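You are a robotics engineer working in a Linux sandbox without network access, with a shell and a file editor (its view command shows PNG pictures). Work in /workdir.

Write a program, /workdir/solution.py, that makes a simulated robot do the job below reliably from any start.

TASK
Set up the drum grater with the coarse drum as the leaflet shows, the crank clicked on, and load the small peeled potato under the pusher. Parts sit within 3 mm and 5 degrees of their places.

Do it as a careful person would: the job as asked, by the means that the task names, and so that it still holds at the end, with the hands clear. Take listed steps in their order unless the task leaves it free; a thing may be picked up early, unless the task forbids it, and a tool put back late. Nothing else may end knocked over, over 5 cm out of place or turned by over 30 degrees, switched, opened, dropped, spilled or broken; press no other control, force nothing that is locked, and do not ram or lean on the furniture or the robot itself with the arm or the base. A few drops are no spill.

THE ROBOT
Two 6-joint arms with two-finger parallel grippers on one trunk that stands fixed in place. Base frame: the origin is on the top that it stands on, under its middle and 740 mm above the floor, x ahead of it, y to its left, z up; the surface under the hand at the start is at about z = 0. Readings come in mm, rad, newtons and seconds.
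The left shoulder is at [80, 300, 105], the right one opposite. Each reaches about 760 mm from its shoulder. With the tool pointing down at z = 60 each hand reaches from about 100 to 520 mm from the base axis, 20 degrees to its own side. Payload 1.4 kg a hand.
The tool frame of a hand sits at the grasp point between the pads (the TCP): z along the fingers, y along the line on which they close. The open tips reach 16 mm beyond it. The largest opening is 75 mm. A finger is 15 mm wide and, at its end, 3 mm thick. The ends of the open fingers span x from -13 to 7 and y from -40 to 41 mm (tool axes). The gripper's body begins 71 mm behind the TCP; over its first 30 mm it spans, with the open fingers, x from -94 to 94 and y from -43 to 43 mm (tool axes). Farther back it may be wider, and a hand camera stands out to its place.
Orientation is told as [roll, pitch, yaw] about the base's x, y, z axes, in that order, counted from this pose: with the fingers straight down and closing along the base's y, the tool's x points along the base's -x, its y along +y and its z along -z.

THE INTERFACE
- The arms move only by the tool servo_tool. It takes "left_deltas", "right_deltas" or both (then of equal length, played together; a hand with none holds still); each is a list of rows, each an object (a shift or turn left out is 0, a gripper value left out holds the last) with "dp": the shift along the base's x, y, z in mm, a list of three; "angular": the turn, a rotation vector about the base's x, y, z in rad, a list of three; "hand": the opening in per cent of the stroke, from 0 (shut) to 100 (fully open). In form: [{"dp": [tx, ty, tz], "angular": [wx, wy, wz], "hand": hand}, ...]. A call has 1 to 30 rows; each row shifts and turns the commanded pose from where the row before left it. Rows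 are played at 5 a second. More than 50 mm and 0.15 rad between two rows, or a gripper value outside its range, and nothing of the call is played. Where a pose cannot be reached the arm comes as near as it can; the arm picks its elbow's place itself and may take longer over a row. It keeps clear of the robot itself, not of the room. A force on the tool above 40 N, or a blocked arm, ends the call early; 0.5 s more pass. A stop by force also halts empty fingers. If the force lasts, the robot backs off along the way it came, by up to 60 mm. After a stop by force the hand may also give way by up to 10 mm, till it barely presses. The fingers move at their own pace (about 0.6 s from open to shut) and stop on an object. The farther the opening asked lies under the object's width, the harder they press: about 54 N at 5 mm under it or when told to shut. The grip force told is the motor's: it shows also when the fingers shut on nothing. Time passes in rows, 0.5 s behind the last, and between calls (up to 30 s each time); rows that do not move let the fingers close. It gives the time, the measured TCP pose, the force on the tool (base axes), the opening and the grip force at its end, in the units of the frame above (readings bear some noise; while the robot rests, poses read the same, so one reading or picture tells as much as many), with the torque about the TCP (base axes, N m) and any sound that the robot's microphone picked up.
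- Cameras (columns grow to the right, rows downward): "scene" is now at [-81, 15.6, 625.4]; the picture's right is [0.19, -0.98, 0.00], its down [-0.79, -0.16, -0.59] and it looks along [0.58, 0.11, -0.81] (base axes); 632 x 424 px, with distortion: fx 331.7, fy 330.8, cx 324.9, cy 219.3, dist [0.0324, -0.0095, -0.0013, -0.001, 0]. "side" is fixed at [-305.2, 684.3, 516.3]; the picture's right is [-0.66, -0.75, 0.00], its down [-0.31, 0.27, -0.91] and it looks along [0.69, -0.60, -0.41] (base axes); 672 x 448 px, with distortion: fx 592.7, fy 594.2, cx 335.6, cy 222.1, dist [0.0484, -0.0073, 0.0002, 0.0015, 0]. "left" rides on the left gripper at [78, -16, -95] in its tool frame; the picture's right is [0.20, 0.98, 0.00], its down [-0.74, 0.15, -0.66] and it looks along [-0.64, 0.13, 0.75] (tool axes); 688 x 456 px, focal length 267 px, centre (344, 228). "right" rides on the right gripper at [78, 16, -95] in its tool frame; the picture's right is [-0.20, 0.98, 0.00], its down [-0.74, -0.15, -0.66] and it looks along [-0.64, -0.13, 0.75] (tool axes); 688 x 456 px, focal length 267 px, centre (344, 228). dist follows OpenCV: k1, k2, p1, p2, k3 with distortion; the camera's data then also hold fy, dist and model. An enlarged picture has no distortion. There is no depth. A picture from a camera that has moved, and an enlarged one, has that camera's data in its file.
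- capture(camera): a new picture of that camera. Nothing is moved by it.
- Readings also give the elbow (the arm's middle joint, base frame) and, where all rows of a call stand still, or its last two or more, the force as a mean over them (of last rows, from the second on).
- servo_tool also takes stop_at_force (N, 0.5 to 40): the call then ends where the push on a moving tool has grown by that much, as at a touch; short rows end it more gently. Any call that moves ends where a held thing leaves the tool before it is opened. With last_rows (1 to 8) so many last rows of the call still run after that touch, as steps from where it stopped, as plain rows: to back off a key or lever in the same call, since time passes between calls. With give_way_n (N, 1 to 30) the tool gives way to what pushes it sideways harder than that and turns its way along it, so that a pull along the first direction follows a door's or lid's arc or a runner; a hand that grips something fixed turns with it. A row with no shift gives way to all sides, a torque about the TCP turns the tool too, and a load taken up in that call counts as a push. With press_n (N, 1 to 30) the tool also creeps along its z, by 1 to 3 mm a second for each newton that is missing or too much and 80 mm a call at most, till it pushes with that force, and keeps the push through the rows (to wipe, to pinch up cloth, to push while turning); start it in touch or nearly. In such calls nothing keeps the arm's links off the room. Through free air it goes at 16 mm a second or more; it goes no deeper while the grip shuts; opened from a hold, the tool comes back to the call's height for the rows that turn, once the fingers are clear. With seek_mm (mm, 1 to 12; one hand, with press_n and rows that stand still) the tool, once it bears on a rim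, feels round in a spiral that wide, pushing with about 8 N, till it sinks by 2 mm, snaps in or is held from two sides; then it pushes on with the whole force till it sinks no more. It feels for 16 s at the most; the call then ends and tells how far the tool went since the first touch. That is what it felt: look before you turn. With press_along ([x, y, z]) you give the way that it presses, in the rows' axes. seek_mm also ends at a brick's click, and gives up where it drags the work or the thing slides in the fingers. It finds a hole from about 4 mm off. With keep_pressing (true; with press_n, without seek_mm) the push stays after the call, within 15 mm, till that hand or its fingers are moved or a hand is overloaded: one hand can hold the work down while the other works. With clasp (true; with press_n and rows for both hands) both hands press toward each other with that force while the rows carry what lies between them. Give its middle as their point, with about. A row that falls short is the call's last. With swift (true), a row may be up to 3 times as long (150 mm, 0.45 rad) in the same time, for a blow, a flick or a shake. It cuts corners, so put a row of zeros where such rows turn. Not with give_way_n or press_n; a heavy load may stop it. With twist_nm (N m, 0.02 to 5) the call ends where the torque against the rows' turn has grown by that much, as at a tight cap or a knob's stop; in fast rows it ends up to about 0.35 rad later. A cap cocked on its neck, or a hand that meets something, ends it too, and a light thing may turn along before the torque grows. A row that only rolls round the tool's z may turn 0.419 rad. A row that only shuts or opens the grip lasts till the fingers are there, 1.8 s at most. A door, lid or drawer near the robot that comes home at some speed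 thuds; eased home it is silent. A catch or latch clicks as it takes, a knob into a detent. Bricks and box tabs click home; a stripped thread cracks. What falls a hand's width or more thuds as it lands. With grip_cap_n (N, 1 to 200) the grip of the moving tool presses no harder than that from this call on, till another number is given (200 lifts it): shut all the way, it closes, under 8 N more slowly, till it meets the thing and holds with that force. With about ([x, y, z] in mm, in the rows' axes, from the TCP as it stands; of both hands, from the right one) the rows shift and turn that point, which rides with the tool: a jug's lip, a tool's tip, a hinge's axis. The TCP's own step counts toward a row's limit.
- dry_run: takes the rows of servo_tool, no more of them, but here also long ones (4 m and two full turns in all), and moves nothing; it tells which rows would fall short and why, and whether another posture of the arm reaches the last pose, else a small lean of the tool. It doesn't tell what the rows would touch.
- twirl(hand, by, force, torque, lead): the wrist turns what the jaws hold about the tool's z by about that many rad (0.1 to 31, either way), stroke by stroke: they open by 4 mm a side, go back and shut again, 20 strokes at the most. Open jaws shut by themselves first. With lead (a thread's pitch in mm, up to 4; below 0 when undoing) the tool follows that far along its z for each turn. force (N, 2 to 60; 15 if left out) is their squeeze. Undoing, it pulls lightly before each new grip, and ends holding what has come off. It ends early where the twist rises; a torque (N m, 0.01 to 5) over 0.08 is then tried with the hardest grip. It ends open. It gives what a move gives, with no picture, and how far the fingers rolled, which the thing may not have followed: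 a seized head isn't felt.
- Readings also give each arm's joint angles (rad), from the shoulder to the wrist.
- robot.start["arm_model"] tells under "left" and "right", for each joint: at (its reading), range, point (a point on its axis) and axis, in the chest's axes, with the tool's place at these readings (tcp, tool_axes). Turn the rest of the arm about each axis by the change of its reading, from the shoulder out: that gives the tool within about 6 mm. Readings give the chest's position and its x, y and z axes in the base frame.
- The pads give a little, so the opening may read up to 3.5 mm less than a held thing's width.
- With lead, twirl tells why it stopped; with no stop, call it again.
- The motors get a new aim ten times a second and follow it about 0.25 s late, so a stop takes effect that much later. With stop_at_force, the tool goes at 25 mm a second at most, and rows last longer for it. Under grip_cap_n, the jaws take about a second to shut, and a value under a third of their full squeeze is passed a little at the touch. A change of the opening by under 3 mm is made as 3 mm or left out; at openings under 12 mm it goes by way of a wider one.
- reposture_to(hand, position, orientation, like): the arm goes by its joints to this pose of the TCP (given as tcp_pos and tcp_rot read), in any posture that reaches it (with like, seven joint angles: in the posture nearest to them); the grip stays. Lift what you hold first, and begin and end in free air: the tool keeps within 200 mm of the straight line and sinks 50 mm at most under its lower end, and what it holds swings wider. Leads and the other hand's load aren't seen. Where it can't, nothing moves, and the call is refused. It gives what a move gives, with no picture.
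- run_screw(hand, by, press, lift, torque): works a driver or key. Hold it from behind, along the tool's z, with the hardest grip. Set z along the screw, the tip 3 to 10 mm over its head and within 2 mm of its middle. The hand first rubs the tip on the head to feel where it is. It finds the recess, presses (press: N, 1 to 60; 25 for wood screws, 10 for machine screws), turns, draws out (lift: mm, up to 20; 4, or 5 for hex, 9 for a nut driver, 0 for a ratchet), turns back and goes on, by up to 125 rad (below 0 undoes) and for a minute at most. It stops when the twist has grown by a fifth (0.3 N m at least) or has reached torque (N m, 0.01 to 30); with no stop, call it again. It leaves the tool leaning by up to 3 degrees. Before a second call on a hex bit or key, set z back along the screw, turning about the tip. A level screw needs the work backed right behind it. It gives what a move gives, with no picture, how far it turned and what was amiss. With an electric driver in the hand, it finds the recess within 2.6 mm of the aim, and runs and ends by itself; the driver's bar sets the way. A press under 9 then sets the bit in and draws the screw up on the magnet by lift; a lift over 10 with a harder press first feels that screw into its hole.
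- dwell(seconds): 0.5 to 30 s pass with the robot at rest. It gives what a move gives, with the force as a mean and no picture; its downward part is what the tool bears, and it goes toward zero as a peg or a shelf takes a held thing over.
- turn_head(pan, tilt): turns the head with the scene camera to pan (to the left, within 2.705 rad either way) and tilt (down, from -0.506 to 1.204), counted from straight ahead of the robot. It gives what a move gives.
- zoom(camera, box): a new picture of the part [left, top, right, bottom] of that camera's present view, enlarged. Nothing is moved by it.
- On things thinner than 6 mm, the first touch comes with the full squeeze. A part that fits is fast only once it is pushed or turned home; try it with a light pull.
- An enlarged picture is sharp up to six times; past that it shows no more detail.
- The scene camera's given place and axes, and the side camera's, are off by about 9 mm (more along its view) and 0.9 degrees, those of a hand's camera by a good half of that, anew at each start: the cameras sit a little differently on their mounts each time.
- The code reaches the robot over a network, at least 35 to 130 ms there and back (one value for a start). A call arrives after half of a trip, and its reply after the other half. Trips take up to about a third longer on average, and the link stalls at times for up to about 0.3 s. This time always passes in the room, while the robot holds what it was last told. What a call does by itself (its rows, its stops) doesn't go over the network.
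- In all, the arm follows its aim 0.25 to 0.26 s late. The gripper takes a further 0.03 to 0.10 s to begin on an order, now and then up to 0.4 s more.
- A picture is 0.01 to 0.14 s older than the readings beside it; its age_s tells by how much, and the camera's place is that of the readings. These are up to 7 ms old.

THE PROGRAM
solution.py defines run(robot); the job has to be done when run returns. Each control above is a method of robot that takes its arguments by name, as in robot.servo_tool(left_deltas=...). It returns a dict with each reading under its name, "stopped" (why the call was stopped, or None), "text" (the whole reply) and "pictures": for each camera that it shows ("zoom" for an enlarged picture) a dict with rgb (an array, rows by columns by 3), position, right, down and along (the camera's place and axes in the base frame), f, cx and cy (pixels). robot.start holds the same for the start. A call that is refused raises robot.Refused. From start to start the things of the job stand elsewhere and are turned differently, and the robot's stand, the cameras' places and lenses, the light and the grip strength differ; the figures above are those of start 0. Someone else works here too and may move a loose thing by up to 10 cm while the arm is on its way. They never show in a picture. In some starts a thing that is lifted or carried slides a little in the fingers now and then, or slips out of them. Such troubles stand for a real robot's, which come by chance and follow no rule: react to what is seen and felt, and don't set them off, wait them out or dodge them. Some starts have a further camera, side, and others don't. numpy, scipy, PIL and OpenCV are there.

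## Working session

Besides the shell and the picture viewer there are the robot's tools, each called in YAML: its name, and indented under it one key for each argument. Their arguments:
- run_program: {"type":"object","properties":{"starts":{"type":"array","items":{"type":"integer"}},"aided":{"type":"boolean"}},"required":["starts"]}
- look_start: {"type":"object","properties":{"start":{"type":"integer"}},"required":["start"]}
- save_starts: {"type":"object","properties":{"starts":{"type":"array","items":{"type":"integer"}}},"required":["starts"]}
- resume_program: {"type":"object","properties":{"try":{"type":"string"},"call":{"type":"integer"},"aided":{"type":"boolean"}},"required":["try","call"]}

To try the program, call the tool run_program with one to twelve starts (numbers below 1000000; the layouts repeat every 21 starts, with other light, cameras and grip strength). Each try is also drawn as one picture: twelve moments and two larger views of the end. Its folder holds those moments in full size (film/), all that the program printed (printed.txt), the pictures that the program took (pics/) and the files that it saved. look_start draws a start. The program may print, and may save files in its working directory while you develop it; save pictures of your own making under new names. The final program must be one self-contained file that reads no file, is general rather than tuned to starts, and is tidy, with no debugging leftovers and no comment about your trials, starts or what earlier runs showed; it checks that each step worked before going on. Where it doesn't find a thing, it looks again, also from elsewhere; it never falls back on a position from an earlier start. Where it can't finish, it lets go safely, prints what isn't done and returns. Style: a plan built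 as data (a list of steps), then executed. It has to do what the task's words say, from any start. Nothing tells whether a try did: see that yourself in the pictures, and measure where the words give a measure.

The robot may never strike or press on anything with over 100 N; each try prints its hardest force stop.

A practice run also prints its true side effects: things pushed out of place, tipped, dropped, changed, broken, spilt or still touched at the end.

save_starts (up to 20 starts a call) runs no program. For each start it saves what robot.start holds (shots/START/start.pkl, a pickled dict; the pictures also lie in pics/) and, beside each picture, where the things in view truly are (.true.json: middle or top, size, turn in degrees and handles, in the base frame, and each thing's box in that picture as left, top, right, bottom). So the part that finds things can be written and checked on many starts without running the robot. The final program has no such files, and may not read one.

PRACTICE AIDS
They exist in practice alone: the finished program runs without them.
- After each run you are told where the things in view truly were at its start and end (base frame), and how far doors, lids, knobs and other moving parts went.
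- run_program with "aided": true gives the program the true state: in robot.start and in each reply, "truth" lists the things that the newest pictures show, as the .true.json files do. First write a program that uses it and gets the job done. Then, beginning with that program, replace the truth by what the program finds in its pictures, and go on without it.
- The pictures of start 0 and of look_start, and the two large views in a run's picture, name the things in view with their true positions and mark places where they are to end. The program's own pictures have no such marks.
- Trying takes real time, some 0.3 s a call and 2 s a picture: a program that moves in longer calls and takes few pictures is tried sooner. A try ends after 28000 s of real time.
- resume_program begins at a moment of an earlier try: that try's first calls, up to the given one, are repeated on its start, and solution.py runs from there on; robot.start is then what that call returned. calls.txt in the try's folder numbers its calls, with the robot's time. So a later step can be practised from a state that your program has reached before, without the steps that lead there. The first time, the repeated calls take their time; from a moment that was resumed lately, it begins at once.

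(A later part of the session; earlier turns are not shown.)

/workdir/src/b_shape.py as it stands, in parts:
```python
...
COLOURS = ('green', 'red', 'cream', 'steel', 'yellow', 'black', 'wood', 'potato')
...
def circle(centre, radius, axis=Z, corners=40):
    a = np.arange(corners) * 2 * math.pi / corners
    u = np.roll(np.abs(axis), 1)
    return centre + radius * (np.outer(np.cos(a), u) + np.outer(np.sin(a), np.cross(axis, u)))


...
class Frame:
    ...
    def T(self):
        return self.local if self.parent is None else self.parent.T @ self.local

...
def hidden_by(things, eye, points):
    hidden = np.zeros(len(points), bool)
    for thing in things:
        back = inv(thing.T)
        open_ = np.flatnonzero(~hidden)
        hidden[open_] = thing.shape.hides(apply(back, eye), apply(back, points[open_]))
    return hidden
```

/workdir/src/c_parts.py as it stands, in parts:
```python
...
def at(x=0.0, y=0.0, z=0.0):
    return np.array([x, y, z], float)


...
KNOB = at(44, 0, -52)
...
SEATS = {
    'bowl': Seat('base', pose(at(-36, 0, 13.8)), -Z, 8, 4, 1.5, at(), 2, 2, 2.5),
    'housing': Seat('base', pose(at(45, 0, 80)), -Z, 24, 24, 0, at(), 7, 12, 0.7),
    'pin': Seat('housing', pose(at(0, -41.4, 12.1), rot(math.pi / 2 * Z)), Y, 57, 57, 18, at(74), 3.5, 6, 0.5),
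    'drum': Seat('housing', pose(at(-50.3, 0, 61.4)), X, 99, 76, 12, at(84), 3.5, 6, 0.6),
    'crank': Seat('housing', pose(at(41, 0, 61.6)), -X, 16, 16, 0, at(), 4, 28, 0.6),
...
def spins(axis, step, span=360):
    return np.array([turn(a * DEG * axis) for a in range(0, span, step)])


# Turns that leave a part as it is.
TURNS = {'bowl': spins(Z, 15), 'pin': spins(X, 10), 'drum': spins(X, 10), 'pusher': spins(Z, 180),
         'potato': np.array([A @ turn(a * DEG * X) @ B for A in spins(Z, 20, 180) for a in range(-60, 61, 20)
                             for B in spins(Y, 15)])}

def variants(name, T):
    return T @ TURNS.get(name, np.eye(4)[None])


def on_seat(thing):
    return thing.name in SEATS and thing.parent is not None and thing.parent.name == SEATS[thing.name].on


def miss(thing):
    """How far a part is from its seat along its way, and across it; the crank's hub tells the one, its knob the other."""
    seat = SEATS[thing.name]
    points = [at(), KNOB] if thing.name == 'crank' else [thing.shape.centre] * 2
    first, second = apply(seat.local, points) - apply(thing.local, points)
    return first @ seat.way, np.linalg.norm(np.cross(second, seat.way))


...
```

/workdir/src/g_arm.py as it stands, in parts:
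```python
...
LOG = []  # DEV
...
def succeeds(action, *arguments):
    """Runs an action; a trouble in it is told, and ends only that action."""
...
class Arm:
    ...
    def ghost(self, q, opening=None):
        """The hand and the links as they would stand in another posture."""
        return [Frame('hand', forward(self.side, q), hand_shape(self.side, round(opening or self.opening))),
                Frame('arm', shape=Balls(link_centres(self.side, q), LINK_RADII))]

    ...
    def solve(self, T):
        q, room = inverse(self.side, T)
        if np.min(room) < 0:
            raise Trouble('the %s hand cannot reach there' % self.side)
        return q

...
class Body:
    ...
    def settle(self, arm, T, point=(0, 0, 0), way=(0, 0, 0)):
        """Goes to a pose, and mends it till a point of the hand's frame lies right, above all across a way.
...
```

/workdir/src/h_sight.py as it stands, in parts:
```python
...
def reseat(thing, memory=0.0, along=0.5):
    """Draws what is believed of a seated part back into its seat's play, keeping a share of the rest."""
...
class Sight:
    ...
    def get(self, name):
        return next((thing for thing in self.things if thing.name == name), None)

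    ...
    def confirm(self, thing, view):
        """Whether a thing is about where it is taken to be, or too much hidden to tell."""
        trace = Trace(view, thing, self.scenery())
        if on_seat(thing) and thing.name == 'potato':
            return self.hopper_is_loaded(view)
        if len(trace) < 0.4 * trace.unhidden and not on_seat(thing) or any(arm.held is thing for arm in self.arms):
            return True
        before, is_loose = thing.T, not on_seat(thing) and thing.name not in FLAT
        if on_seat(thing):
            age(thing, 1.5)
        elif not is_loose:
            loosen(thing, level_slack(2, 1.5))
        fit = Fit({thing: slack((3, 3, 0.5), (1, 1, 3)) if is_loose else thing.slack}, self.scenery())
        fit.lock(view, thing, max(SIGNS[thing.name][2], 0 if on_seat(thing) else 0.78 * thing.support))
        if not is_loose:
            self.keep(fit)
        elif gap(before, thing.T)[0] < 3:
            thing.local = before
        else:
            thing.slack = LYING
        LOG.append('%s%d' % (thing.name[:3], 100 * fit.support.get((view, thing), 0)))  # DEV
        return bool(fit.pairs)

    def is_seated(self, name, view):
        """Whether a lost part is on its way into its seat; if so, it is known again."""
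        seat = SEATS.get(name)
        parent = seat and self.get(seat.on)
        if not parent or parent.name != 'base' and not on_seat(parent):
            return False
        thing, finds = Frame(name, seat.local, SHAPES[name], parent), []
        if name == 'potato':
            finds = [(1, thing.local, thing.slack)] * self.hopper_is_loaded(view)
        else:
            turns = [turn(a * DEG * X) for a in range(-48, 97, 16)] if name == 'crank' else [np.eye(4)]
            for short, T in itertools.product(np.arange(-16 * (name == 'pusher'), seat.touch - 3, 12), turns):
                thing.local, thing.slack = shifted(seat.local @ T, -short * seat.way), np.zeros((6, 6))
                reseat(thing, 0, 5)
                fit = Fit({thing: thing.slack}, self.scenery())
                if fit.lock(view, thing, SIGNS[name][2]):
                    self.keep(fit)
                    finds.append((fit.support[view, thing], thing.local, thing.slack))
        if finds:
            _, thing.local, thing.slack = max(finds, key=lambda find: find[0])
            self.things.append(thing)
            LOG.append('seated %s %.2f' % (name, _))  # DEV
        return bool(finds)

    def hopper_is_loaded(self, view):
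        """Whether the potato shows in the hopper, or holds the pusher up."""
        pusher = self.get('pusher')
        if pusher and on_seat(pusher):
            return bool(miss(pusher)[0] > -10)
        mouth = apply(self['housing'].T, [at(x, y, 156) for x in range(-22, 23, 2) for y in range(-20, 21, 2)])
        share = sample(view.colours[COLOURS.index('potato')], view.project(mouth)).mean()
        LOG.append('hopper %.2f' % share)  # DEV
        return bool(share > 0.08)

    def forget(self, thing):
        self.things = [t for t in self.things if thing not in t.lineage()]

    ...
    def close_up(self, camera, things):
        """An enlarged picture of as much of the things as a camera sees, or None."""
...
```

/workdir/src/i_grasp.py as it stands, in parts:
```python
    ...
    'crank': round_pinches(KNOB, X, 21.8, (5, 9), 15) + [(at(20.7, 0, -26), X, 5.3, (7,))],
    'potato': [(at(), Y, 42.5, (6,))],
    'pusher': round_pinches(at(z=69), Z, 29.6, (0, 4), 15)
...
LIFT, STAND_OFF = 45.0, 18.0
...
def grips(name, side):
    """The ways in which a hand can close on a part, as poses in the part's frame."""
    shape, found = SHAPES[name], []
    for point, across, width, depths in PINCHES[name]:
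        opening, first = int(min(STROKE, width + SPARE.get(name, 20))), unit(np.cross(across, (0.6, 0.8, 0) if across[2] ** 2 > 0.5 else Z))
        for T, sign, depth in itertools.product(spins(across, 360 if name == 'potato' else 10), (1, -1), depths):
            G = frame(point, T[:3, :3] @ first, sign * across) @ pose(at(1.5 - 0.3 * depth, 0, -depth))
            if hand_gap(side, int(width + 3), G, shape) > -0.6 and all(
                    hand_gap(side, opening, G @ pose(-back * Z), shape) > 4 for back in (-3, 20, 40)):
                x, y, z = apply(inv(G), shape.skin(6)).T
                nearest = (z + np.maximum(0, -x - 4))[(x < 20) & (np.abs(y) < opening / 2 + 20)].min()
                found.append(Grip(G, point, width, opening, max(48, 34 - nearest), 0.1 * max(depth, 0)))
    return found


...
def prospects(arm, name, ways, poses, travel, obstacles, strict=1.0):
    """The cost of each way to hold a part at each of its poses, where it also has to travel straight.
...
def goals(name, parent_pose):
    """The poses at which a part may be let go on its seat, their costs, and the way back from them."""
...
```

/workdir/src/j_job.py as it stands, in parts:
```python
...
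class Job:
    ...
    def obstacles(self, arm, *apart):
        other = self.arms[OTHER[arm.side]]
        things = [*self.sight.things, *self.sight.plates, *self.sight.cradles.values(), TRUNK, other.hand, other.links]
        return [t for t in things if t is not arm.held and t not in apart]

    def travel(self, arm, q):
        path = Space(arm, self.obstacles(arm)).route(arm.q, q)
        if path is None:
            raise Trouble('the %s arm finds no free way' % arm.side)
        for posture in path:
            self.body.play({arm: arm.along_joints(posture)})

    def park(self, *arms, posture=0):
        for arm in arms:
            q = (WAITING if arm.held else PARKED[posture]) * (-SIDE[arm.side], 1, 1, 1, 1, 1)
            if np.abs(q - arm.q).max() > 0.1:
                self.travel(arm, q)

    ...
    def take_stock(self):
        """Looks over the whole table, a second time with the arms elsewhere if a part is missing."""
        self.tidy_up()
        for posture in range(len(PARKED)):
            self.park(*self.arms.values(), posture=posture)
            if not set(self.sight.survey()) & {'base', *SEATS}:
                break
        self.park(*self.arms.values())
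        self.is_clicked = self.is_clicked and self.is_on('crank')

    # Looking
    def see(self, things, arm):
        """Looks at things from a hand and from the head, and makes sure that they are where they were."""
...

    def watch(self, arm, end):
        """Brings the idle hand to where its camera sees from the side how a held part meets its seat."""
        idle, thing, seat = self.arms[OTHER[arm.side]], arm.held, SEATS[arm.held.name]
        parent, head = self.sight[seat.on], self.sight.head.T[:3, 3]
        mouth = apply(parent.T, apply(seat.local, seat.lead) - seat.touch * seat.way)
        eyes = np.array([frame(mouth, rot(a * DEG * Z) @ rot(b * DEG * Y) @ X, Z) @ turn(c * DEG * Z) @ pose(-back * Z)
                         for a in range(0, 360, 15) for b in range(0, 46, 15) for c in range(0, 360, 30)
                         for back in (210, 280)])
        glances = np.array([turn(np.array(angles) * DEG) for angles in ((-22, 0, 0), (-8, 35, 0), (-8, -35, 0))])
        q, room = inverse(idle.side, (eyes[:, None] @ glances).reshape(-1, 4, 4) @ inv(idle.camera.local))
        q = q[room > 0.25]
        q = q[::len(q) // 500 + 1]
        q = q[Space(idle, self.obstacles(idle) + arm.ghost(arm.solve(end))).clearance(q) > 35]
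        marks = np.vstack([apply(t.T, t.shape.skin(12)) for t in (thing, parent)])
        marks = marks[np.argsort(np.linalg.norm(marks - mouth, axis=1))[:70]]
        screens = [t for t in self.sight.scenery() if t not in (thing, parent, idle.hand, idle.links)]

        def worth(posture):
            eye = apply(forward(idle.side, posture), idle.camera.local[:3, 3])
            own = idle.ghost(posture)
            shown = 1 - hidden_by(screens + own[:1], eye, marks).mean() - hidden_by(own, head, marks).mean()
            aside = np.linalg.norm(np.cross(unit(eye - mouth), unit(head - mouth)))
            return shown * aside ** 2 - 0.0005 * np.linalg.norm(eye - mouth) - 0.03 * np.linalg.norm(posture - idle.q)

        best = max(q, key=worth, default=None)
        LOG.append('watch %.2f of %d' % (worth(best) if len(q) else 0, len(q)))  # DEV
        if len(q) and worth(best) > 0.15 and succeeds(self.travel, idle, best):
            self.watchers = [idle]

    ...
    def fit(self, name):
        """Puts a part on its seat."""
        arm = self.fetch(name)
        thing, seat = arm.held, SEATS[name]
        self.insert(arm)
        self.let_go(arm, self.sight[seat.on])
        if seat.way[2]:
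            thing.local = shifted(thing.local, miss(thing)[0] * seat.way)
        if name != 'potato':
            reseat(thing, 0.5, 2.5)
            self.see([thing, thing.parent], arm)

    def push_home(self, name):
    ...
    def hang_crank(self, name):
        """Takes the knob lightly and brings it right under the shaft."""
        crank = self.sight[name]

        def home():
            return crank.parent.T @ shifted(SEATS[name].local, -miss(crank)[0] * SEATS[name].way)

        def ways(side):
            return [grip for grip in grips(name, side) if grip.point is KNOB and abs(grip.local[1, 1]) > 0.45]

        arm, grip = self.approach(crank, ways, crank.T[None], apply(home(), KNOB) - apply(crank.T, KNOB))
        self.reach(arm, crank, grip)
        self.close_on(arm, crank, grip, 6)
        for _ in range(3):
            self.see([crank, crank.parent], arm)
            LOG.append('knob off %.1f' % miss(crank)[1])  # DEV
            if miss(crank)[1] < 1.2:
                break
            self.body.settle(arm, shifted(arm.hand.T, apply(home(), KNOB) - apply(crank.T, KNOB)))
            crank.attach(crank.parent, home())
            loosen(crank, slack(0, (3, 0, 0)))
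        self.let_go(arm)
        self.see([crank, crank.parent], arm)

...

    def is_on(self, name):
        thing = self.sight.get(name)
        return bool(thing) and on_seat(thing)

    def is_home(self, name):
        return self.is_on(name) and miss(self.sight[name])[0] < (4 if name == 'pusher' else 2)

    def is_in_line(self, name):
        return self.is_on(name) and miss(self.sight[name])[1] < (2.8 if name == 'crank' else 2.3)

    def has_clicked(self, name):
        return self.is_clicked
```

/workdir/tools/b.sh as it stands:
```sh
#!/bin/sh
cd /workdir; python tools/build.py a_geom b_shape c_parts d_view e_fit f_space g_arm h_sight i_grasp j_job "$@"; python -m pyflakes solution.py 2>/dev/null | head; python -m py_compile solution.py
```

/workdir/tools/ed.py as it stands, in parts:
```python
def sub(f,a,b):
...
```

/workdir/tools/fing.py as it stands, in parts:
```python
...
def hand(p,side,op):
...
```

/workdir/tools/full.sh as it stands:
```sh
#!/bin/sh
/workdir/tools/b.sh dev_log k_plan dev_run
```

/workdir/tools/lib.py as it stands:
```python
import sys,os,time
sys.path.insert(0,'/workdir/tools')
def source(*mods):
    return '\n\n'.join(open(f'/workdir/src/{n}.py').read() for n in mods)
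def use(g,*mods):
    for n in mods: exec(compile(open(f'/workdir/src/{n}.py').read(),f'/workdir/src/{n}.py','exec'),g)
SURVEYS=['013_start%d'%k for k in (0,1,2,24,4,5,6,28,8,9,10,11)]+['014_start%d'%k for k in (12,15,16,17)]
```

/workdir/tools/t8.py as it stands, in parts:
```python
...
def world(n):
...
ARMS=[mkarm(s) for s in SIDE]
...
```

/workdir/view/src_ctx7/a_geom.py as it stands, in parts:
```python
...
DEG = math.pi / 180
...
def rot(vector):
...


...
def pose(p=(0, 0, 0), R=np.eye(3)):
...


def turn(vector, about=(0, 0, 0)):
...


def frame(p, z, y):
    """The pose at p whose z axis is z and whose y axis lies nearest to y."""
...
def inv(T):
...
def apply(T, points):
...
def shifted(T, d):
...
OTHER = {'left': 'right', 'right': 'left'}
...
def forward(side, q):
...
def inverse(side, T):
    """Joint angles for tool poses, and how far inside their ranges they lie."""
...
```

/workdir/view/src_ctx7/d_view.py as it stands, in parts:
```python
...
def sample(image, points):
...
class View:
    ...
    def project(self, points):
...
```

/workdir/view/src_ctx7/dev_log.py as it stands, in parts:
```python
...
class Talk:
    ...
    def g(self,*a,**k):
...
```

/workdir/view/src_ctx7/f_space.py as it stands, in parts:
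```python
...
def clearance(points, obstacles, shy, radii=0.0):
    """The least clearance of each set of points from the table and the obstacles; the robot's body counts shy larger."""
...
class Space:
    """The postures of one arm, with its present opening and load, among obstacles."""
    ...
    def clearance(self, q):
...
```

View /workdir/view/a.png

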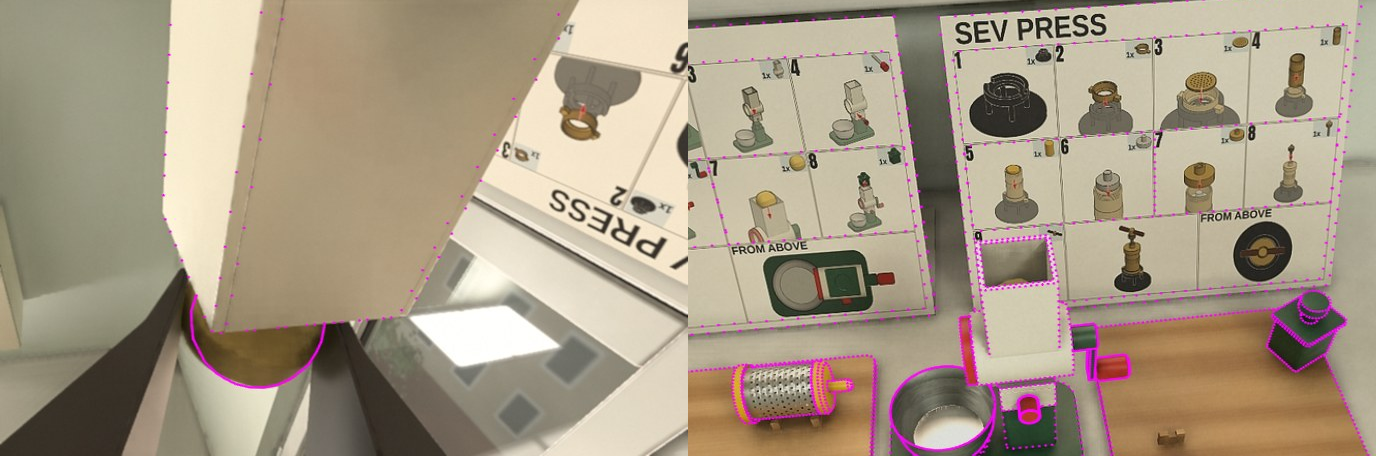

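```bash
cd /workdir/tools; cp -r ../src ../view/src_ctx8; cat ed.py; cat t8.py; python - <<'E'
from ed import sub
sub('c_parts',"""TURNS = {'bowl': spins(Z, 15), 'pin': spins(X, 10), 'drum': spins(X, 10), 'pusher': spins(Z, 180),
         'potato': np.array([A @ turn(a * DEG * X) @ B for A in spins(Z, 20, 180) for a in range(-60, 61, 20)
                             for B in spins(Y, 15)])}""","""TURNS = {'bowl': spins(Z, 15), 'pin': spins(X, 10), 'drum': spins(X, 10), 'pusher': spins(Z, 180), 'potato': spins(Z, 15)}""")
sub('c_parts',"# Turns that leave a part as it is.","# Turns that leave a part as it is; the potato is kept as level as it lay, so that the pusher comes down fully.")
sub('i_grasp',"""    'potato': [(at(), Y, 42.5, (6,))],""","""    'potato': [(at(), rot(a * DEG * X) @ Y, 42.5, (6,)) for a in (-30, -15, 0, 15, 30)],""")
sub('i_grasp',"spins(across, 360 if name == 'potato' else 10)","spins(across, 10)")
sub('h_sight',"""        if on_seat(thing) and thing.name == 'potato':
            return self.hopper_is_loaded(view)
""","""        if on_seat(thing) and thing.name == 'potato':
            return not self.is_on('pusher') or self.holds_pusher_up()
""")
sub('h_sight',"""            finds = [(1, thing.local, thing.slack)] * self.hopper_is_loaded(view)
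""","""            finds = [(1, thing.local, thing.slack)] * (self.holds_pusher_up() or self.shows_potato(view))
""")
sub('h_sight',"""    def hopper_is_loaded(self, view):
        \"\"\"Whether the potato shows in the hopper, or holds the pusher up.\"\"\"
        pusher = self.get('pusher')
        if pusher and on_seat(pusher):
            return bool(miss(pusher)[0] > -10)
        mouth = apply(self['housing'].T, [at(x, y, 156) for x in range(-22, 23, 2) for y in range(-20, 21, 2)])
        share = sample(view.colours[COLOURS.index('potato')], view.project(mouth)).mean()
        LOG.append('hopper %.2f' % share)  # DEV
        return bool(share > 0.08)
""","""    def is_on(self, name):
        return bool(self.get(name)) and on_seat(self[name])

    def holds_pusher_up(self):
        return self.is_on('pusher') and bool(miss(self['pusher'])[0] > -10)

    def shows_potato(self, view):
        \"\"\"Whether a hand's view down the hopper shows the potato, which is darker and more yellow in there.\"\"\"
        pixels = view.project(apply(self['housing'].T, np.vstack([circle(at(z=124), r) for r in (4, 8, 12)])))
        share = np.max([sample(view.colours[COLOURS.index(c)], pixels) for c in ('potato', 'yellow', 'wood')], 0).mean()
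        LOG.append('hopper %.2f' % share)  # DEV
        return view.camera is not self.head and bool(share > 0.4)
""")
sub('j_job',"""    def is_on(self, name):
        thing = self.sight.get(name)
        return bool(thing) and on_seat(thing)
""","""    def is_on(self, name):
        return self.sight.is_on(name)
""")
sub('j_job',"""                break
        self.park(*self.arms.values())
        self.is_clicked""","""                break
        if self.is_on('crank') and not self.sight.get('potato') and not self.is_on('pusher'):
            succeeds(self.peek)
        self.park(*self.arms.values())
        self.is_clicked""")
sub('j_job',"""    def watch(self, arm, end):
        \"\"\"Brings the idle hand to where its camera sees from the side how a held part meets its seat.\"\"\"
        idle, thing, seat = self.arms[OTHER[arm.side]], arm.held, SEATS[arm.held.name]
        parent, head = self.sight[seat.on], self.sight.head.T[:3, 3]
        mouth = apply(parent.T, apply(seat.local, seat.lead) - seat.touch * seat.way)
        eyes = np.array([frame(mouth, rot(a * DEG * Z) @ rot(b * DEG * Y) @ X, Z) @ turn(c * DEG * Z) @ pose(-back * Z)
                         for a in range(0, 360, 15) for b in range(0, 46, 15) for c in range(0, 360, 30)
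                         for back in (210, 280)])
        glances = np.array([turn(np.array(angles) * DEG) for angles in ((-22, 0, 0), (-8, 35, 0), (-8, -35, 0))])
        q, room = inverse(idle.side, (eyes[:, None] @ glances).reshape(-1, 4, 4) @ inv(idle.camera.local))
        q = q[room > 0.25]
        q = q[::len(q) // 500 + 1]
        q = q[Space(idle, self.obstacles(idle) + arm.ghost(arm.solve(end))).clearance(q) > 35]
""","""    def vantages(self, arm, spot, slopes, *more_obstacles):
        \"\"\"Free postures in which a hand's camera looks past its fingers at a spot, downward by these many degrees.\"\"\"
        eyes = np.array([frame(spot, rot(a * DEG * Z) @ rot(b * DEG * Y) @ X, Z) @ turn(c * DEG * Z) @ pose(-back * Z)
                         for a in range(0, 360, 15) for b in slopes for c in range(0, 360, 30) for back in (210, 280)])
        glances = np.array([turn(np.array(angles) * DEG) for angles in ((-22, 0, 0), (-8, 35, 0), (-8, -35, 0))])
        q, room = inverse(arm.side, (eyes[:, None] @ glances).reshape(-1, 4, 4) @ inv(arm.camera.local))
        q = q[room > 0.25]
        q = q[::len(q) // 500 + 1]
        return q[Space(arm, [*self.obstacles(arm), *more_obstacles]).clearance(q) > 35] if len(q) else q

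    def peek(self):
        \"\"\"Looks for the potato down the hopper with a hand's camera, for the head sees too little of it.\"\"\"
        housing = self.sight['housing']
        mouth = apply(housing.T, at(z=156))
        choices = [(arm, q) for arm in self.arms.values() for q in self.vantages(arm, mouth, (75, 85))
                   if not hidden_by(arm.ghost(q)[:1], apply(forward(arm.side, q), arm.camera.local[:3, 3]),
                                    circle(mouth, 35, Z, 8)).any()]
        arm, q = min(choices, key=lambda choice: np.linalg.norm(choice[1] - choice[0].q))
        self.travel(arm, q)
        self.see([housing], arm)
        self.sight.is_seated('potato', self.sight.close_up(arm.camera, [housing]))

    def watch(self, arm, end):
        \"\"\"Brings the idle hand to where its camera sees from the side how a held part meets its seat.\"\"\"
        idle, thing, seat = self.arms[OTHER[arm.side]], arm.held, SEATS[arm.held.name]
        parent, head = self.sight[seat.on], self.sight.head.T[:3, 3]
        mouth = apply(parent.T, apply(seat.local, seat.lead) - seat.touch * seat.way)
        q = self.vantages(idle, mouth, (0, 15, 30, 45), *arm.ghost(arm.solve(end)))
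""")
sub('j_job',"""        if seat.way[2]:
            thing.local = shifted(thing.local, miss(thing)[0] * seat.way)
        if name != 'potato':
            reseat(thing, 0.5, 2.5)
            self.see([thing, thing.parent], arm)
""","""        if name == 'potato':
            self.sight.forget(thing)
            return self.peek()
        if seat.way[2]:
            thing.local = shifted(thing.local, miss(thing)[0] * seat.way)
        reseat(thing, 0.5, 2.5)
        self.see([thing, thing.parent], arm)
""")
sub('j_job',"""        \"\"\"Takes the knob lightly and brings it right under the shaft.\"\"\"
        crank = self.sight[name]

        def home():
            return crank.parent.T @ shifted(SEATS[name].local, -miss(crank)[0] * SEATS[name].way)
""","""        \"\"\"Takes the knob lightly and brings it under the shaft; a little past, for the drum's play springs back.\"\"\"
        crank, seat = self.sight[name], SEATS[name]
        past = turn(math.copysign(1.8 * DEG, -apply(crank.local, KNOB)[1]) * X)

        def home():
            return crank.parent.T @ shifted(seat.local @ past, -miss(crank)[0] * seat.way)

        def swing():
            return apply(home(), KNOB) - apply(crank.T, KNOB)
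""")
sub('j_job',"""crank.T[None], apply(home(), KNOB) - apply(crank.T, KNOB))""","""crank.T[None], swing())""")
sub('j_job',"""            if miss(crank)[1] < 1.2:
                break
            self.body.settle(arm, shifted(arm.hand.T, apply(home(), KNOB) - apply(crank.T, KNOB)))""","""            if np.linalg.norm(swing()) < 1.3:
                break
            self.body.settle(arm, shifted(arm.hand.T, swing()))""")
sub('j_job',"(2.8 if name == 'crank' else 2.3)","(3.2 if name == 'crank' else 2.3)")
E
```

```text
def sub(f,a,b):
    f='/workdir/src/%s.py'%f; s=open(f).read(); assert s.count(a)==1,(f,s.count(a),a); open(f,'w').write(s.replace(a,b))
from lib import *
import pickle
use(globals(),'a_geom','b_shape','c_parts','d_view','e_fit','f_space','g_arm','h_sight','i_grasp')
def world(n):
    th=[Frame(k,T,SHAPES[k]) for k,T in pickle.load(open('/workdir/view/things_%s.pkl'%n,'rb'))]
    fixed=[TRUNK]+[Frame(s+' plate',pose(column(s)*[1,1,0]),SHAPES['plate']) for s in SIDE]
    return th,fixed
def describe(side,H):
    q,room=inverse(side,H)
    return 'p%s z%s x%s room %.2f'%(np.round(H[:3,3]),np.round(H[:3,2],1),np.round(H[:3,0],1),room)
def mkarm(s):
    T=forward(s,np.array([-1.65,-0.1,1.55,1.3,0,0])*(-SIDE[s],1,1,1,1,1))
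    return Arm(s,{s+'_tcp_pos':T[:3,3],s+'_tcp_rot':Rotation.from_matrix(T[:3,:3]@TOOL_DOWN).as_euler('xyz'),s+'_opening':40,s+'_ft_force':(0,0,0)})
ARMS=[mkarm(s) for s in SIDE]
def cradles(th):
    return [Frame('cradle',pose(t.T[:3,3]*(1,1,0),rot(yaw_of(t.T)*Z)),CRADLES[t.name]) for t in th if t.name in CRADLES]
if __name__=='__main__':
  for n,bx in itertools.product(sys.argv[1].split(','),map(float,sys.argv[2:])):
    th,fixed=world(n); get=lambda k:[t for t in th if t.name==k][0]
    fixed+=cradles(th)
    y=np.mean([t.T[1,3] for t in th if t.name=='board'])
    get('base').local=pose((bx,y,0),rot(-Z*math.pi/2)); short=[]
    for name,seat in SEATS.items():
        if not any(t.name==name for t in th): continue
        thing=get(name); P=get(seat.on).T; t0=time.time(); line=''
        if name not in os.environ.get('P',name): thing.local=P@seat.local; continue
        spot=at(*thing.centre[:2],np.round(apply(thing.T,thing.shape.corners)[:,2].min(),-1))
        for leg in range(3):
            obs={s:[t for t in th if t is not thing]+fixed for s in ARMS}
            for strict in (1,0.6,0.2):
                it=Itinerary(thing,P,obs,lambda:[spot,at(120,150),at(120,-150)],strict)
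                cost,arm,g,start=it.first_grip()
                if np.isfinite(cost): break
            else: short.append(name+' NONE'); break
            short.append(('%s '%name[:3] if leg==0 else '>')+arm.side[0]+'%.1f'%LOG[-1][1]+('!' if strict<1 else ''))
            line+=' %s %s w%d %s cost %s'%(arm.side,np.round(g.point),g.width,describe(arm.side,start@g.local),np.round(LOG[-1],1))
            c,kind,*d=it.next_leg(arm,g)
            if kind=='pass':
                H=forward(arm.side,d[0]); T=H@inv(g.local)
                line+='\n        offer '+describe(arm.side,H); arm=it.other[arm]; g=d[1]
                line+='\n        take %s '%np.round(g.point)+describe(arm.side,T@g.local); short.append('pass%.1f'%c)
                c,kind,*d=it.next_leg(arm,g)
            if kind=='seat':
                ends,extra,back=goals(name,P); cc=prospects(arm,name,[g],ends,back,obs[arm])[:,0]+extra
                line+='\n        -> '+describe(arm.side,ends[cc.argmin()]@g.local)+' extra %.1f'%extra[cc.argmin()]; short[-1]+='/%.1f'%c; break
            thing.local=d[0]; line+='\n        rest at %s'%np.round(thing.centre)
        thing.local=P@seat.local
        if os.environ.get('V'): print('  ',name,line,'%.1fs'%(time.time()-t0))
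    print(n,bx,round(y),' '.join(short),flush=True)
  import resource; print('peak MB',resource.getrusage(0).ru_maxrss//1024,'cpu',round(time.process_time()))
```

```bash
cd /workdir/tools; export OMP_NUM_THREADS=1; (P=potato python t8.py 0,1,2,24,4,5,6,28 250 335 > ../view/o1.txt 2>&1 &) ; P=potato python t8.py 8,9,10,11,12,15,16,17 250 335; sleep 3; cat ../view/o1.txt; cat t22.py
```

```text
8 250.0 -136 pot r2.8! pass16.2/7.1
8 335.0 -136 pot r6.9! >r5.4! >r5.4!
9 250.0 26 pot l2.7! >l2.9! >l2.9!
9 335.0 26 pot l2.7! >l2.9! >l2.9!
10 250.0 27 pot r10.9! >r5.9! >r5.9!
10 335.0 27 pot r8.2! >r5.4! >r5.4!
11 250.0 27 pot r9.6! >r5.9! >r5.9!
11 335.0 27 pot r9.6! >r5.4! >r5.4!
12 250.0 -133 pot l3.5! >l2.9! >l2.9!
12 335.0 -133 pot r3.7! >r2.8! >r2.8!
15 250.0 -127 pot l3.9! >l5.9! >l5.9!
15 335.0 -127 pot r3.1! pass15.6/6.5
16 250.0 -129 pot l4.4! >l3.1! >l3.1!
Still running in the background as job /tmp/bash_jobs.1000/7476d8584970 (pid 8381).
```

```bash
kill -- -$(cat /tmp/bash_jobs.1000/7476d8584970/pid); pkill -f t8.py; cd /workdir/tools; export OMP_NUM_THREADS=1; cat > t24.py <<'E'
from t8 import *
for n,bx in (('9',250),('9',335),('12',250),('12',335)):
    th,fixed=world(n); get=lambda k:[t for t in th if t.name==k][0]
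    y=np.mean([t.T[1,3] for t in th if t.name=='board'])
    get('base').local=pose((bx,y,0),rot(-Z*math.pi/2))
    for name,seat in SEATS.items():
        if name=='potato': break
        get(name).local=get(seat.on).T@seat.local
    thing=get('potato'); P=get('housing').T
    for short in (58,63,68):
        SEATS['potato']=SEATS['potato']._replace(short=short,clear=70+short-58,touch=max(64,short))
        for arm in ARMS:
            obs=[t for t in th if t is not thing]+fixed; ways=[g for g in grips('potato',arm.side) if g.local[2,2]<0.1]
            ends,extra,back=goals('potato',P)
            last=prospects(arm,'potato',ways,ends,back,obs).min(0); first=prospects(arm,'potato',ways,variants('potato',thing.T),LIFT*Z,obs).min(0)
            tot=first+last; k=np.argsort(tot)[:3]
            print(n,bx,short,arm.side,len(ways),np.isfinite(first).sum(),np.isfinite(last).sum(),np.isfinite(tot).sum(),[(np.round(first[i],1),np.round(last[i],1),np.round(ways[i].local[2,:3],1).tolist()) for i in k if np.isfinite(tot[i])].__repr__().replace('np.float64',''))
E
timeout 500 python t24.py
```

```text
9 250 58 left 190 60 6 0 []
9 250 58 right 190 0 6 0 []
9 250 63 left 190 60 18 4 [((2.3), (2.9), [-0.6, 0.0, -0.8]), ((2.3), (2.9), [-0.6, 0.0, -0.8]), ((2.7), (2.6), [-0.8, 0.0, -0.6])]
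9 250 63 right 190 0 18 0 []
9 250 68 left 190 60 46 20 [((2.3), (2.5), [-0.6, 0.0, -0.8]), ((2.3), (2.5), [-0.6, 0.0, -0.8]), ((2.7), (2.2), [-0.8, 0.0, -0.6])]
9 250 68 right 190 0 48 0 []
9 335 58 left 190 60 6 0 []
9 335 58 right 190 0 6 0 []
9 335 63 left 190 60 16 4 [((2.3), (2.9), [-0.6, 0.0, -0.8]), ((2.3), (2.9), [-0.6, 0.0, -0.8]), ((2.7), (2.6), [-0.8, 0.0, -0.6])]
9 335 63 right 190 0 16 0 []
9 335 68 left 190 60 46 16 [((2.3), (2.5), [-0.6, 0.0, -0.8]), ((2.3), (2.5), [-0.6, 0.0, -0.8]), ((2.7), (2.2), [-0.8, 0.0, -0.6])]
9 335 68 right 190 0 48 0 []
12 250 58 left 190 58 6 0 []
12 250 58 right 190 40 0 0 []
12 250 63 left 190 58 16 2 [((3.5), (3.1), [-0.8, 0.0, -0.6]), ((3.5), (3.1), [-0.8, 0.0, -0.6])]
12 250 63 right 190 40 6 4 [((2.3), (3.5), [-0.6, 0.0, -0.8]), ((2.3), (3.5), [-0.6, 0.0, -0.8]), ((3.7), (3.1), [-0.8, 0.0, -0.6])]
12 250 68 left 190 58 30 4 [((3.5), (2.9), [-0.8, 0.0, -0.6]), ((3.5), (2.9), [-0.8, 0.0, -0.6]), ((3.6), (3.7), [-0.7, -0.3, -0.6])]
12 250 68 right 190 40 20 8 [((2.3), (3.2), [-0.6, 0.0, -0.8]), ((2.3), (3.2), [-0.6, 0.0, -0.8]), ((3.7), (2.8), [-0.8, 0.0, -0.6])]
12 335 58 left 190 58 6 0 []
12 335 58 right 190 40 6 0 []
12 335 63 left 190 58 14 0 []
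12 335 63 right 190 40 14 4 [((2.3), (3.0), [-0.6, 0.0, -0.8]), ((2.3), (3.0), [-0.6, 0.0, -0.8]), ((3.7), (2.7), [-0.8, 0.0, -0.6])]
12 335 68 left 190 58 24 0 []
12 335 68 right 190 40 44 10 [((2.3), (2.6), [-0.6, 0.0, -0.8]), ((2.3), (2.6), [-0.6, 0.0, -0.8]), ((3.7), (2.3), [-0.8, 0.0, -0.6])]
```

```bash
cd /workdir/tools; export OMP_NUM_THREADS=1; python - <<'E'
from ed import sub
sub('c_parts',"-Z, 70, 64, 58, at(), 2, 2, 3)","-Z, 70, 66, 64, at(), 2, 2, 3)")
sub('i_grasp',"rot(a * DEG * X) @ Y, 42.5, (6,)) for a in (-30, -15, 0, 15, 30)]","rot(a * DEG * X) @ Y, 42.5, (6, 8)) for a in (-14, -7, 0, 7, 14)]")
E
(P=potato timeout 400 python t8.py 0,1,2,24,4,5,6,28 250 335 > ../view/o1.txt 2>&1 &) ; P=potato timeout 400 python t8.py 8,9,10,11,12,15,16,17 250 335; sleep 3; cat ../view/o1.txt
```

```text
8 250.0 -136 pot r3.1/3.4
8 335.0 -136 pot r3.1/2.9
9 250.0 26 pot l2.3/2.7
9 335.0 26 pot l2.3/2.8
10 250.0 27 pot r3.2/3.2
10 335.0 27 pot r3.0/3.2
11 250.0 27 pot r3.6/3.2
11 335.0 27 pot r3.4/3.2
12 250.0 -133 pot r2.3/3.4
12 335.0 -133 pot r2.3/2.9
15 250.0 -127 pot r2.5/3.3
15 335.0 -127 pot r2.5/2.8
16 250.0 -129 pot r2.3/3.3
16 335.0 -129 pot r2.3/2.8
17 250.0 22 pot l2.3/2.7
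17 335.0 22 pot l2.3/2.8
peak MB 157 cpu 47
0 250.0 32 pot r4.2/2.6
0 335.0 32 pot r4.2/2.5
1 250.0 -126 pot r2.9/3.7
1 335.0 -126 pot r2.8/3.3
2 250.0 22 pot l4.7/5.1
2 335.0 22 pot l3.5/5.1
24 250.0 -125 pot r2.2/3.3
24 335.0 -125 pot r2.2/2.8
4 250.0 27 pot l2.4/2.7
4 335.0 27 pot l2.4/2.8
5 250.0 -129 pot r2.3/3.3
5 335.0 -129 pot r2.3/2.8
6 250.0 -136 pot r2.9/3.4
6 335.0 -136 pot r2.9/2.9
28 250.0 -139 pot r2.2/3.4
28 335.0 -139 pot r2.2/2.9
peak MB 158 cpu 48
```

```bash
cd /workdir; tools/full.sh; for s in 1 2 4 8; do tail -1 runs/028_start$s/log.txt | cut -c1-200; done; df -h /workdir | tail -1; du -sh runs
```

```text
[1005 1242s 1834r] end MB 618 cpu 203
[921 1241s 1832r] end MB 611 cpu 228
[1091 1329s 1985r] end MB 607 cpu 250
[1016 1252s 1935r] end MB 578 cpu 210
/dev/vda        252G  5.5G   76G   7% /
3.2G	runs
```

run_program:
  starts: [6,47,52,54,60]

```text
start 6: the program ran to its end; ended at 1139 s after 904 calls; force stops 0; side effects: none; picture: runs/029_start6/film.png
truly, at the start (base frame, mm): drum grater base middle [280.0, -124.0, 52.0], turned -87.0 degrees; small steel bowl middle [356.0, 196.0, 35.0], turned -90.0 degrees; grater housing middle [414.0, -216.0, 31.0], turned 15.0 degrees; locking pin middle [232.0, -330.0, 31.0], turned -88.0 degrees; coarse grating drum middle [253.0, 66.0, 41.0], turned 90.0 degrees; small peeled potato middle [163.0, 200.0, 21.0], turned 114.0 degrees; potato pusher middle [388.0, -474.0, 47.0], turned 162.0 degrees; grater crank middle [247.0, -453.0, 21.0], turned -1.0 degrees; orange napkin middle [274.0, 369.0, 17.0], its own corners [[375.0, 437.0, 1.0], [328.0, 362.0, 1.0], [208.0, 280.0, 1.0], [163.0, 383.0, 1.0]], 28% lying open; sev press leaflet middle [584.0, -326.0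, 133.0], turned -90.0 degrees; housing board middle [302.0, -396.0, 13.0], turned -91.0 degrees; drum grater leaflet middle [558.0, 183.0, 133.0], turned -87.0 degrees; drum board middle [308.0, 124.0, 12.0], turned -90.0 degrees; fine grating drum middle [358.0, 66.0, 41.0], turned 90.0 degrees
truly, at the end (base frame, mm): drum grater base middle [280.0, -124.0, 52.0], turned -87.0 degrees; small steel bowl middle [277.0, -88.0, 38.0], turned -49.0 degrees; grater housing middle [282.0, -168.0, 158.0], turned -88.0 degrees; locking pin middle [277.0, -170.0, 91.0], turned -87.0 degrees; coarse grating drum middle [282.0, -172.0, 141.0], turned -177.0 degrees; small peeled potato middle [281.0, -169.0, 188.0], turned 63.0 degrees; potato pusher middle [283.0, -168.0, 245.0], turned -88.0 degrees; grater crank middle [286.0, -238.0, 116.0], turned -11.0 degrees; orange napkin middle [274.0, 369.0, 17.0], its own corners [[375.0, 437.0, 1.0], [328.0, 362.0, 1.0], [208.0, 280.0, 1.0], [163.0, 383.0, 1.0]], 28% lying open; housing board middle [302.0, -396.0, 13.0], turned -91.0 degrees

start 47: the program ran to its end; ended at 1476 s after 1084 calls; force stops 0; side effects: none; picture: runs/029_start47/film.png
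truly, at the start (base frame, mm): drum grater base middle [255.0, -127.0, 52.0], turned -95.0 degrees; small steel bowl middle [356.0, 196.0, 35.0], turned -90.0 degrees; grater housing middle [340.0, -342.0, 88.0], turned 136.0 degrees; locking pin middle [237.0, -315.0, 31.0], turned -87.0 degrees; coarse grating drum middle [253.0, 66.0, 41.0], turned 90.0 degrees; small peeled potato middle [201.0, 166.0, 31.0], turned 178.0 degrees; potato pusher middle [216.0, -534.0, 42.0], turned 56.0 degrees; grater crank middle [254.0, -438.0, 21.0], turned 0.0 degrees; orange napkin middle [274.0, 369.0, 17.0], its own corners [[375.0, 437.0, 1.0], [328.0, 362.0, 1.0], [208.0, 280.0, 1.0], [163.0, 383.0, 1.0]], 28% lying open; sev press leaflet middle [557.0, -323.0, 133.0], turned -90.0 degrees; housing board middle [308.0, -380.0, 13.0], turned -90.0 degrees; drum grater leaflet middle [562.0, 147.0, 133.0], turned -94.0 degrees; drum board middle [308.0, 124.0, 12.0], turned -90.0 degrees; fine grating drum middle [358.0, 66.0, 41.0], turned 90.0 degrees
truly, at the end (base frame, mm): drum grater base middle [255.0, -127.0, 52.0], turned -95.0 degrees; small steel bowl middle [258.0, -91.0, 38.0], turned -124.0 degrees; grater housing middle [251.0, -171.0, 158.0], turned -93.0 degrees; locking pin middle [246.0, -171.0, 91.0], turned -93.0 degrees; coarse grating drum middle [251.0, -175.0, 141.0], turned -3.0 degrees; small peeled potato middle [251.0, -170.0, 189.0], turned 147.0 degrees; potato pusher middle [158.0, -576.0, 37.0], turned 70.0 degrees; grater crank middle [246.0, -240.0, 116.0], turned -154.0 degrees; orange napkin middle [274.0, 369.0, 17.0], its own corners [[375.0, 437.0, 1.0], [328.0, 362.0, 1.0], [208.0, 280.0, 1.0], [163.0, 383.0, 1.0]], 28%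 lying open; housing board middle [308.0, -378.0, 13.0], turned -90.0 degrees
Trouble: a move ended early: stopped in row 8 (right hand): the held thing left the tool; the commanded pose is now the measured one.
Trouble: the crank is not where it was.
Trouble: the pusher is not where it was.
Trouble: the pusher is not where it was.
Trouble: the pusher is not where it was.
Trouble: the pusher is not where it was.
Trouble: the pusher is not where it was.
Trouble: the pusher is not where it was.
Not done: set the pusher in the hopper.
Not done: ease the pusher down on the potato.

start 52: the program ran to its end; ended at 1112 s after 856 calls; force stops 0; side effects: none; picture: runs/029_start52/film.png
truly, at the start (base frame, mm): drum grater base middle [367.0, 24.0, 52.0], turned 176.0 degrees; small steel bowl middle [406.0, 346.0, 35.0], turned -90.0 degrees; grater housing middle [425.0, -147.0, 88.0], turned -90.0 degrees; locking pin middle [282.0, -155.0, 31.0], turned -87.0 degrees; coarse grating drum middle [303.0, 216.0, 41.0], turned 90.0 degrees; small peeled potato middle [220.0, 276.0, 21.0], turned -175.0 degrees; potato pusher middle [448.0, -320.0, 47.0], turned 58.0 degrees; grater crank middle [298.0, -277.0, 21.0], turned 0.0 degrees; fine grating drum middle [408.0, 216.0, 41.0], turned 90.0 degrees; drum board middle [358.0, 274.0, 12.0], turned -90.0 degrees; housing board middle [353.0, -220.0, 13.0], turned -90.0 degrees; drum grater leaflet middle [615.0, 327.0, 133.0], turned -86.0 degrees; sev press leaflet middle [607.0, -173.0, 133.0], turned -90.0 degrees; orange napkin middle [324.0, 519.0, 17.0], its own corners [[425.0, 587.0, 1.0], [378.0, 512.0, 1.0], [258.0, 430.0, 1.0], [213.0, 533.0, 1.0]], 28% lying open
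truly, at the end (base frame, mm): drum grater base middle [330.0, 28.0, 52.0], turned -89.0 degrees; small steel bowl middle [332.0, 64.0, 38.0], turned -101.0 degrees; grater housing middle [331.0, -16.0, 158.0], turned -88.0 degrees; locking pin middle [326.0, -17.0, 91.0], turned -88.0 degrees; coarse grating drum middle [331.0, -20.0, 141.0], turned -176.0 degrees; small peeled potato middle [331.0, -19.0, 188.0], turned 156.0 degrees; potato pusher middle [329.0, -16.0, 245.0], turned 92.0 degrees; grater crank middle [333.0, -85.0, 116.0], turned -88.0 degrees; orange napkin middle [324.0, 519.0, 17.0], its own corners [[425.0, 587.0, 1.0], [378.0, 512.0, 1.0], [258.0, 430.0, 1.0], [213.0, 533.0, 1.0]], 28% lying open

start 54: the program ran to its end; ended at 1316 s after 1075 calls; force stops 0; side effects: none; picture: runs/029_start54/film.png
truly, at the start (base frame, mm): drum grater base middle [256.0, -137.0, 52.0], turned -91.0 degrees; small steel bowl middle [354.0, 193.0, 34.0], turned -87.0 degrees; grater housing middle [380.0, -120.0, 41.0], turned -114.0 degrees; locking pin middle [235.0, -319.0, 31.0], turned -88.0 degrees; coarse grating drum middle [259.0, 58.0, 41.0], turned 48.0 degrees; small peeled potato middle [224.0, 163.0, 31.0], turned 126.0 degrees; potato pusher middle [340.0, -527.0, 44.0], turned 110.0 degrees; grater crank middle [250.0, -442.0, 21.0], turned -1.0 degrees; sev press leaflet middle [557.0, -323.0, 133.0], turned -90.0 degrees; orange napkin middle [274.0, 369.0, 17.0], its own corners [[375.0, 436.0, 1.0], [328.0, 362.0, 1.0], [208.0, 280.0, 1.0], [163.0, 383.0, 1.0]], 28% lying open; housing board middle [305.0, -384.0, 13.0], turned -91.0 degrees; drum grater leaflet middle [564.0, 140.0, 133.0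], turned -90.0 degrees; drum board middle [310.0, 118.0, 12.0], turned -87.0 degrees; fine grating drum middle [364.0, 63.0, 41.0], turned 48.0 degrees
truly, at the end (base frame, mm): drum grater base middle [256.0, -138.0, 52.0], turned -91.0 degrees; small steel bowl middle [255.0, -102.0, 38.0], turned -117.0 degrees; grater housing middle [255.0, -182.0, 158.0], turned -89.0 degrees; locking pin middle [250.0, -183.0, 91.0], turned -89.0 degrees; coarse grating drum middle [256.0, -186.0, 141.0], turned -178.0 degrees; small peeled potato middle [257.0, -184.0, 188.0], turned 100.0 degrees; potato pusher middle [256.0, -182.0, 245.0], turned -89.0 degrees; grater crank middle [258.0, -251.0, 116.0], turned -18.0 degrees; orange napkin middle [274.0, 369.0, 17.0], its own corners [[375.0, 436.0, 1.0], [328.0, 362.0, 1.0], [208.0, 280.0, 1.0], [163.0, 383.0, 1.0]], 28% lying open; housing board middle [305.0, -384.0, 13.0], turned -91.0 degrees
Trouble: the pusher is not where it was.
Trouble: the pusher does not go in.

start 60: the program ran to its end; ended at 1143 s after 924 calls; force stops 0; side effects: none; picture: runs/029_start60/film.png
truly, at the start (base frame, mm): drum grater base middle [166.0, -128.0, 52.0], turned 151.0 degrees; small steel bowl middle [308.0, 186.0, 35.0], turned -94.0 degrees; grater housing middle [283.0, -350.0, 88.0], turned -174.0 degrees; locking pin middle [180.0, -312.0, 31.0], turned -87.0 degrees; coarse grating drum middle [197.0, 63.0, 41.0], turned 87.0 degrees; small peeled potato middle [88.0, 157.0, 20.0], turned -108.0 degrees; potato pusher middle [325.0, -485.0, 47.0], turned 8.0 degrees; grater crank middle [196.0, -435.0, 21.0], turned 0.0 degrees; drum grater leaflet middle [514.0, 174.0,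 133.0], turned -94.0 degrees; orange napkin middle [224.0, 369.0, 17.0], its own corners [[325.0, 437.0, 1.0], [278.0, 362.0, 1.0], [158.0, 281.0, 1.0], [113.0, 383.0, 1.0]], 28% lying open; drum board middle [255.0, 117.0, 12.0], turned -94.0 degrees; fine grating drum middle [301.0, 56.0, 41.0], turned 87.0 degrees; housing board middle [250.0, -377.0, 13.0], turned -90.0 degrees; sev press leaflet middle [507.0, -323.0, 133.0], turned -90.0 degrees
truly, at the end (base frame, mm): drum grater base middle [248.0, -131.0, 52.0], turned -87.0 degrees; small steel bowl middle [247.0, -95.0, 38.0], turned -123.0 degrees; grater housing middle [250.0, -175.0, 158.0], turned -86.0 degrees; locking pin middle [245.0, -176.0, 91.0], turned -86.0 degrees; coarse grating drum middle [251.0, -179.0, 141.0], turned -176.0 degrees; small peeled potato middle [250.0, -176.0, 188.0], turned -179.0 degrees; potato pusher middle [250.0, -174.0, 246.0], turned 94.0 degrees; grater crank middle [256.0, -244.0, 115.0], turned -6.0 degrees; orange napkin middle [224.0, 369.0, 17.0], its own corners [[325.0, 437.0, 1.0], [278.0, 362.0, 1.0], [158.0, 281.0, 1.0], [113.0, 383.0, 1.0]], 28% lying open; housing board middle [250.0, -377.0, 13.0], turned -90.0 degrees
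truly, parts that move: window handle turns from 0 (shut) to 90 (open) degrees: 0 at the start, 0 to 0 on the way, 0 at the end
```

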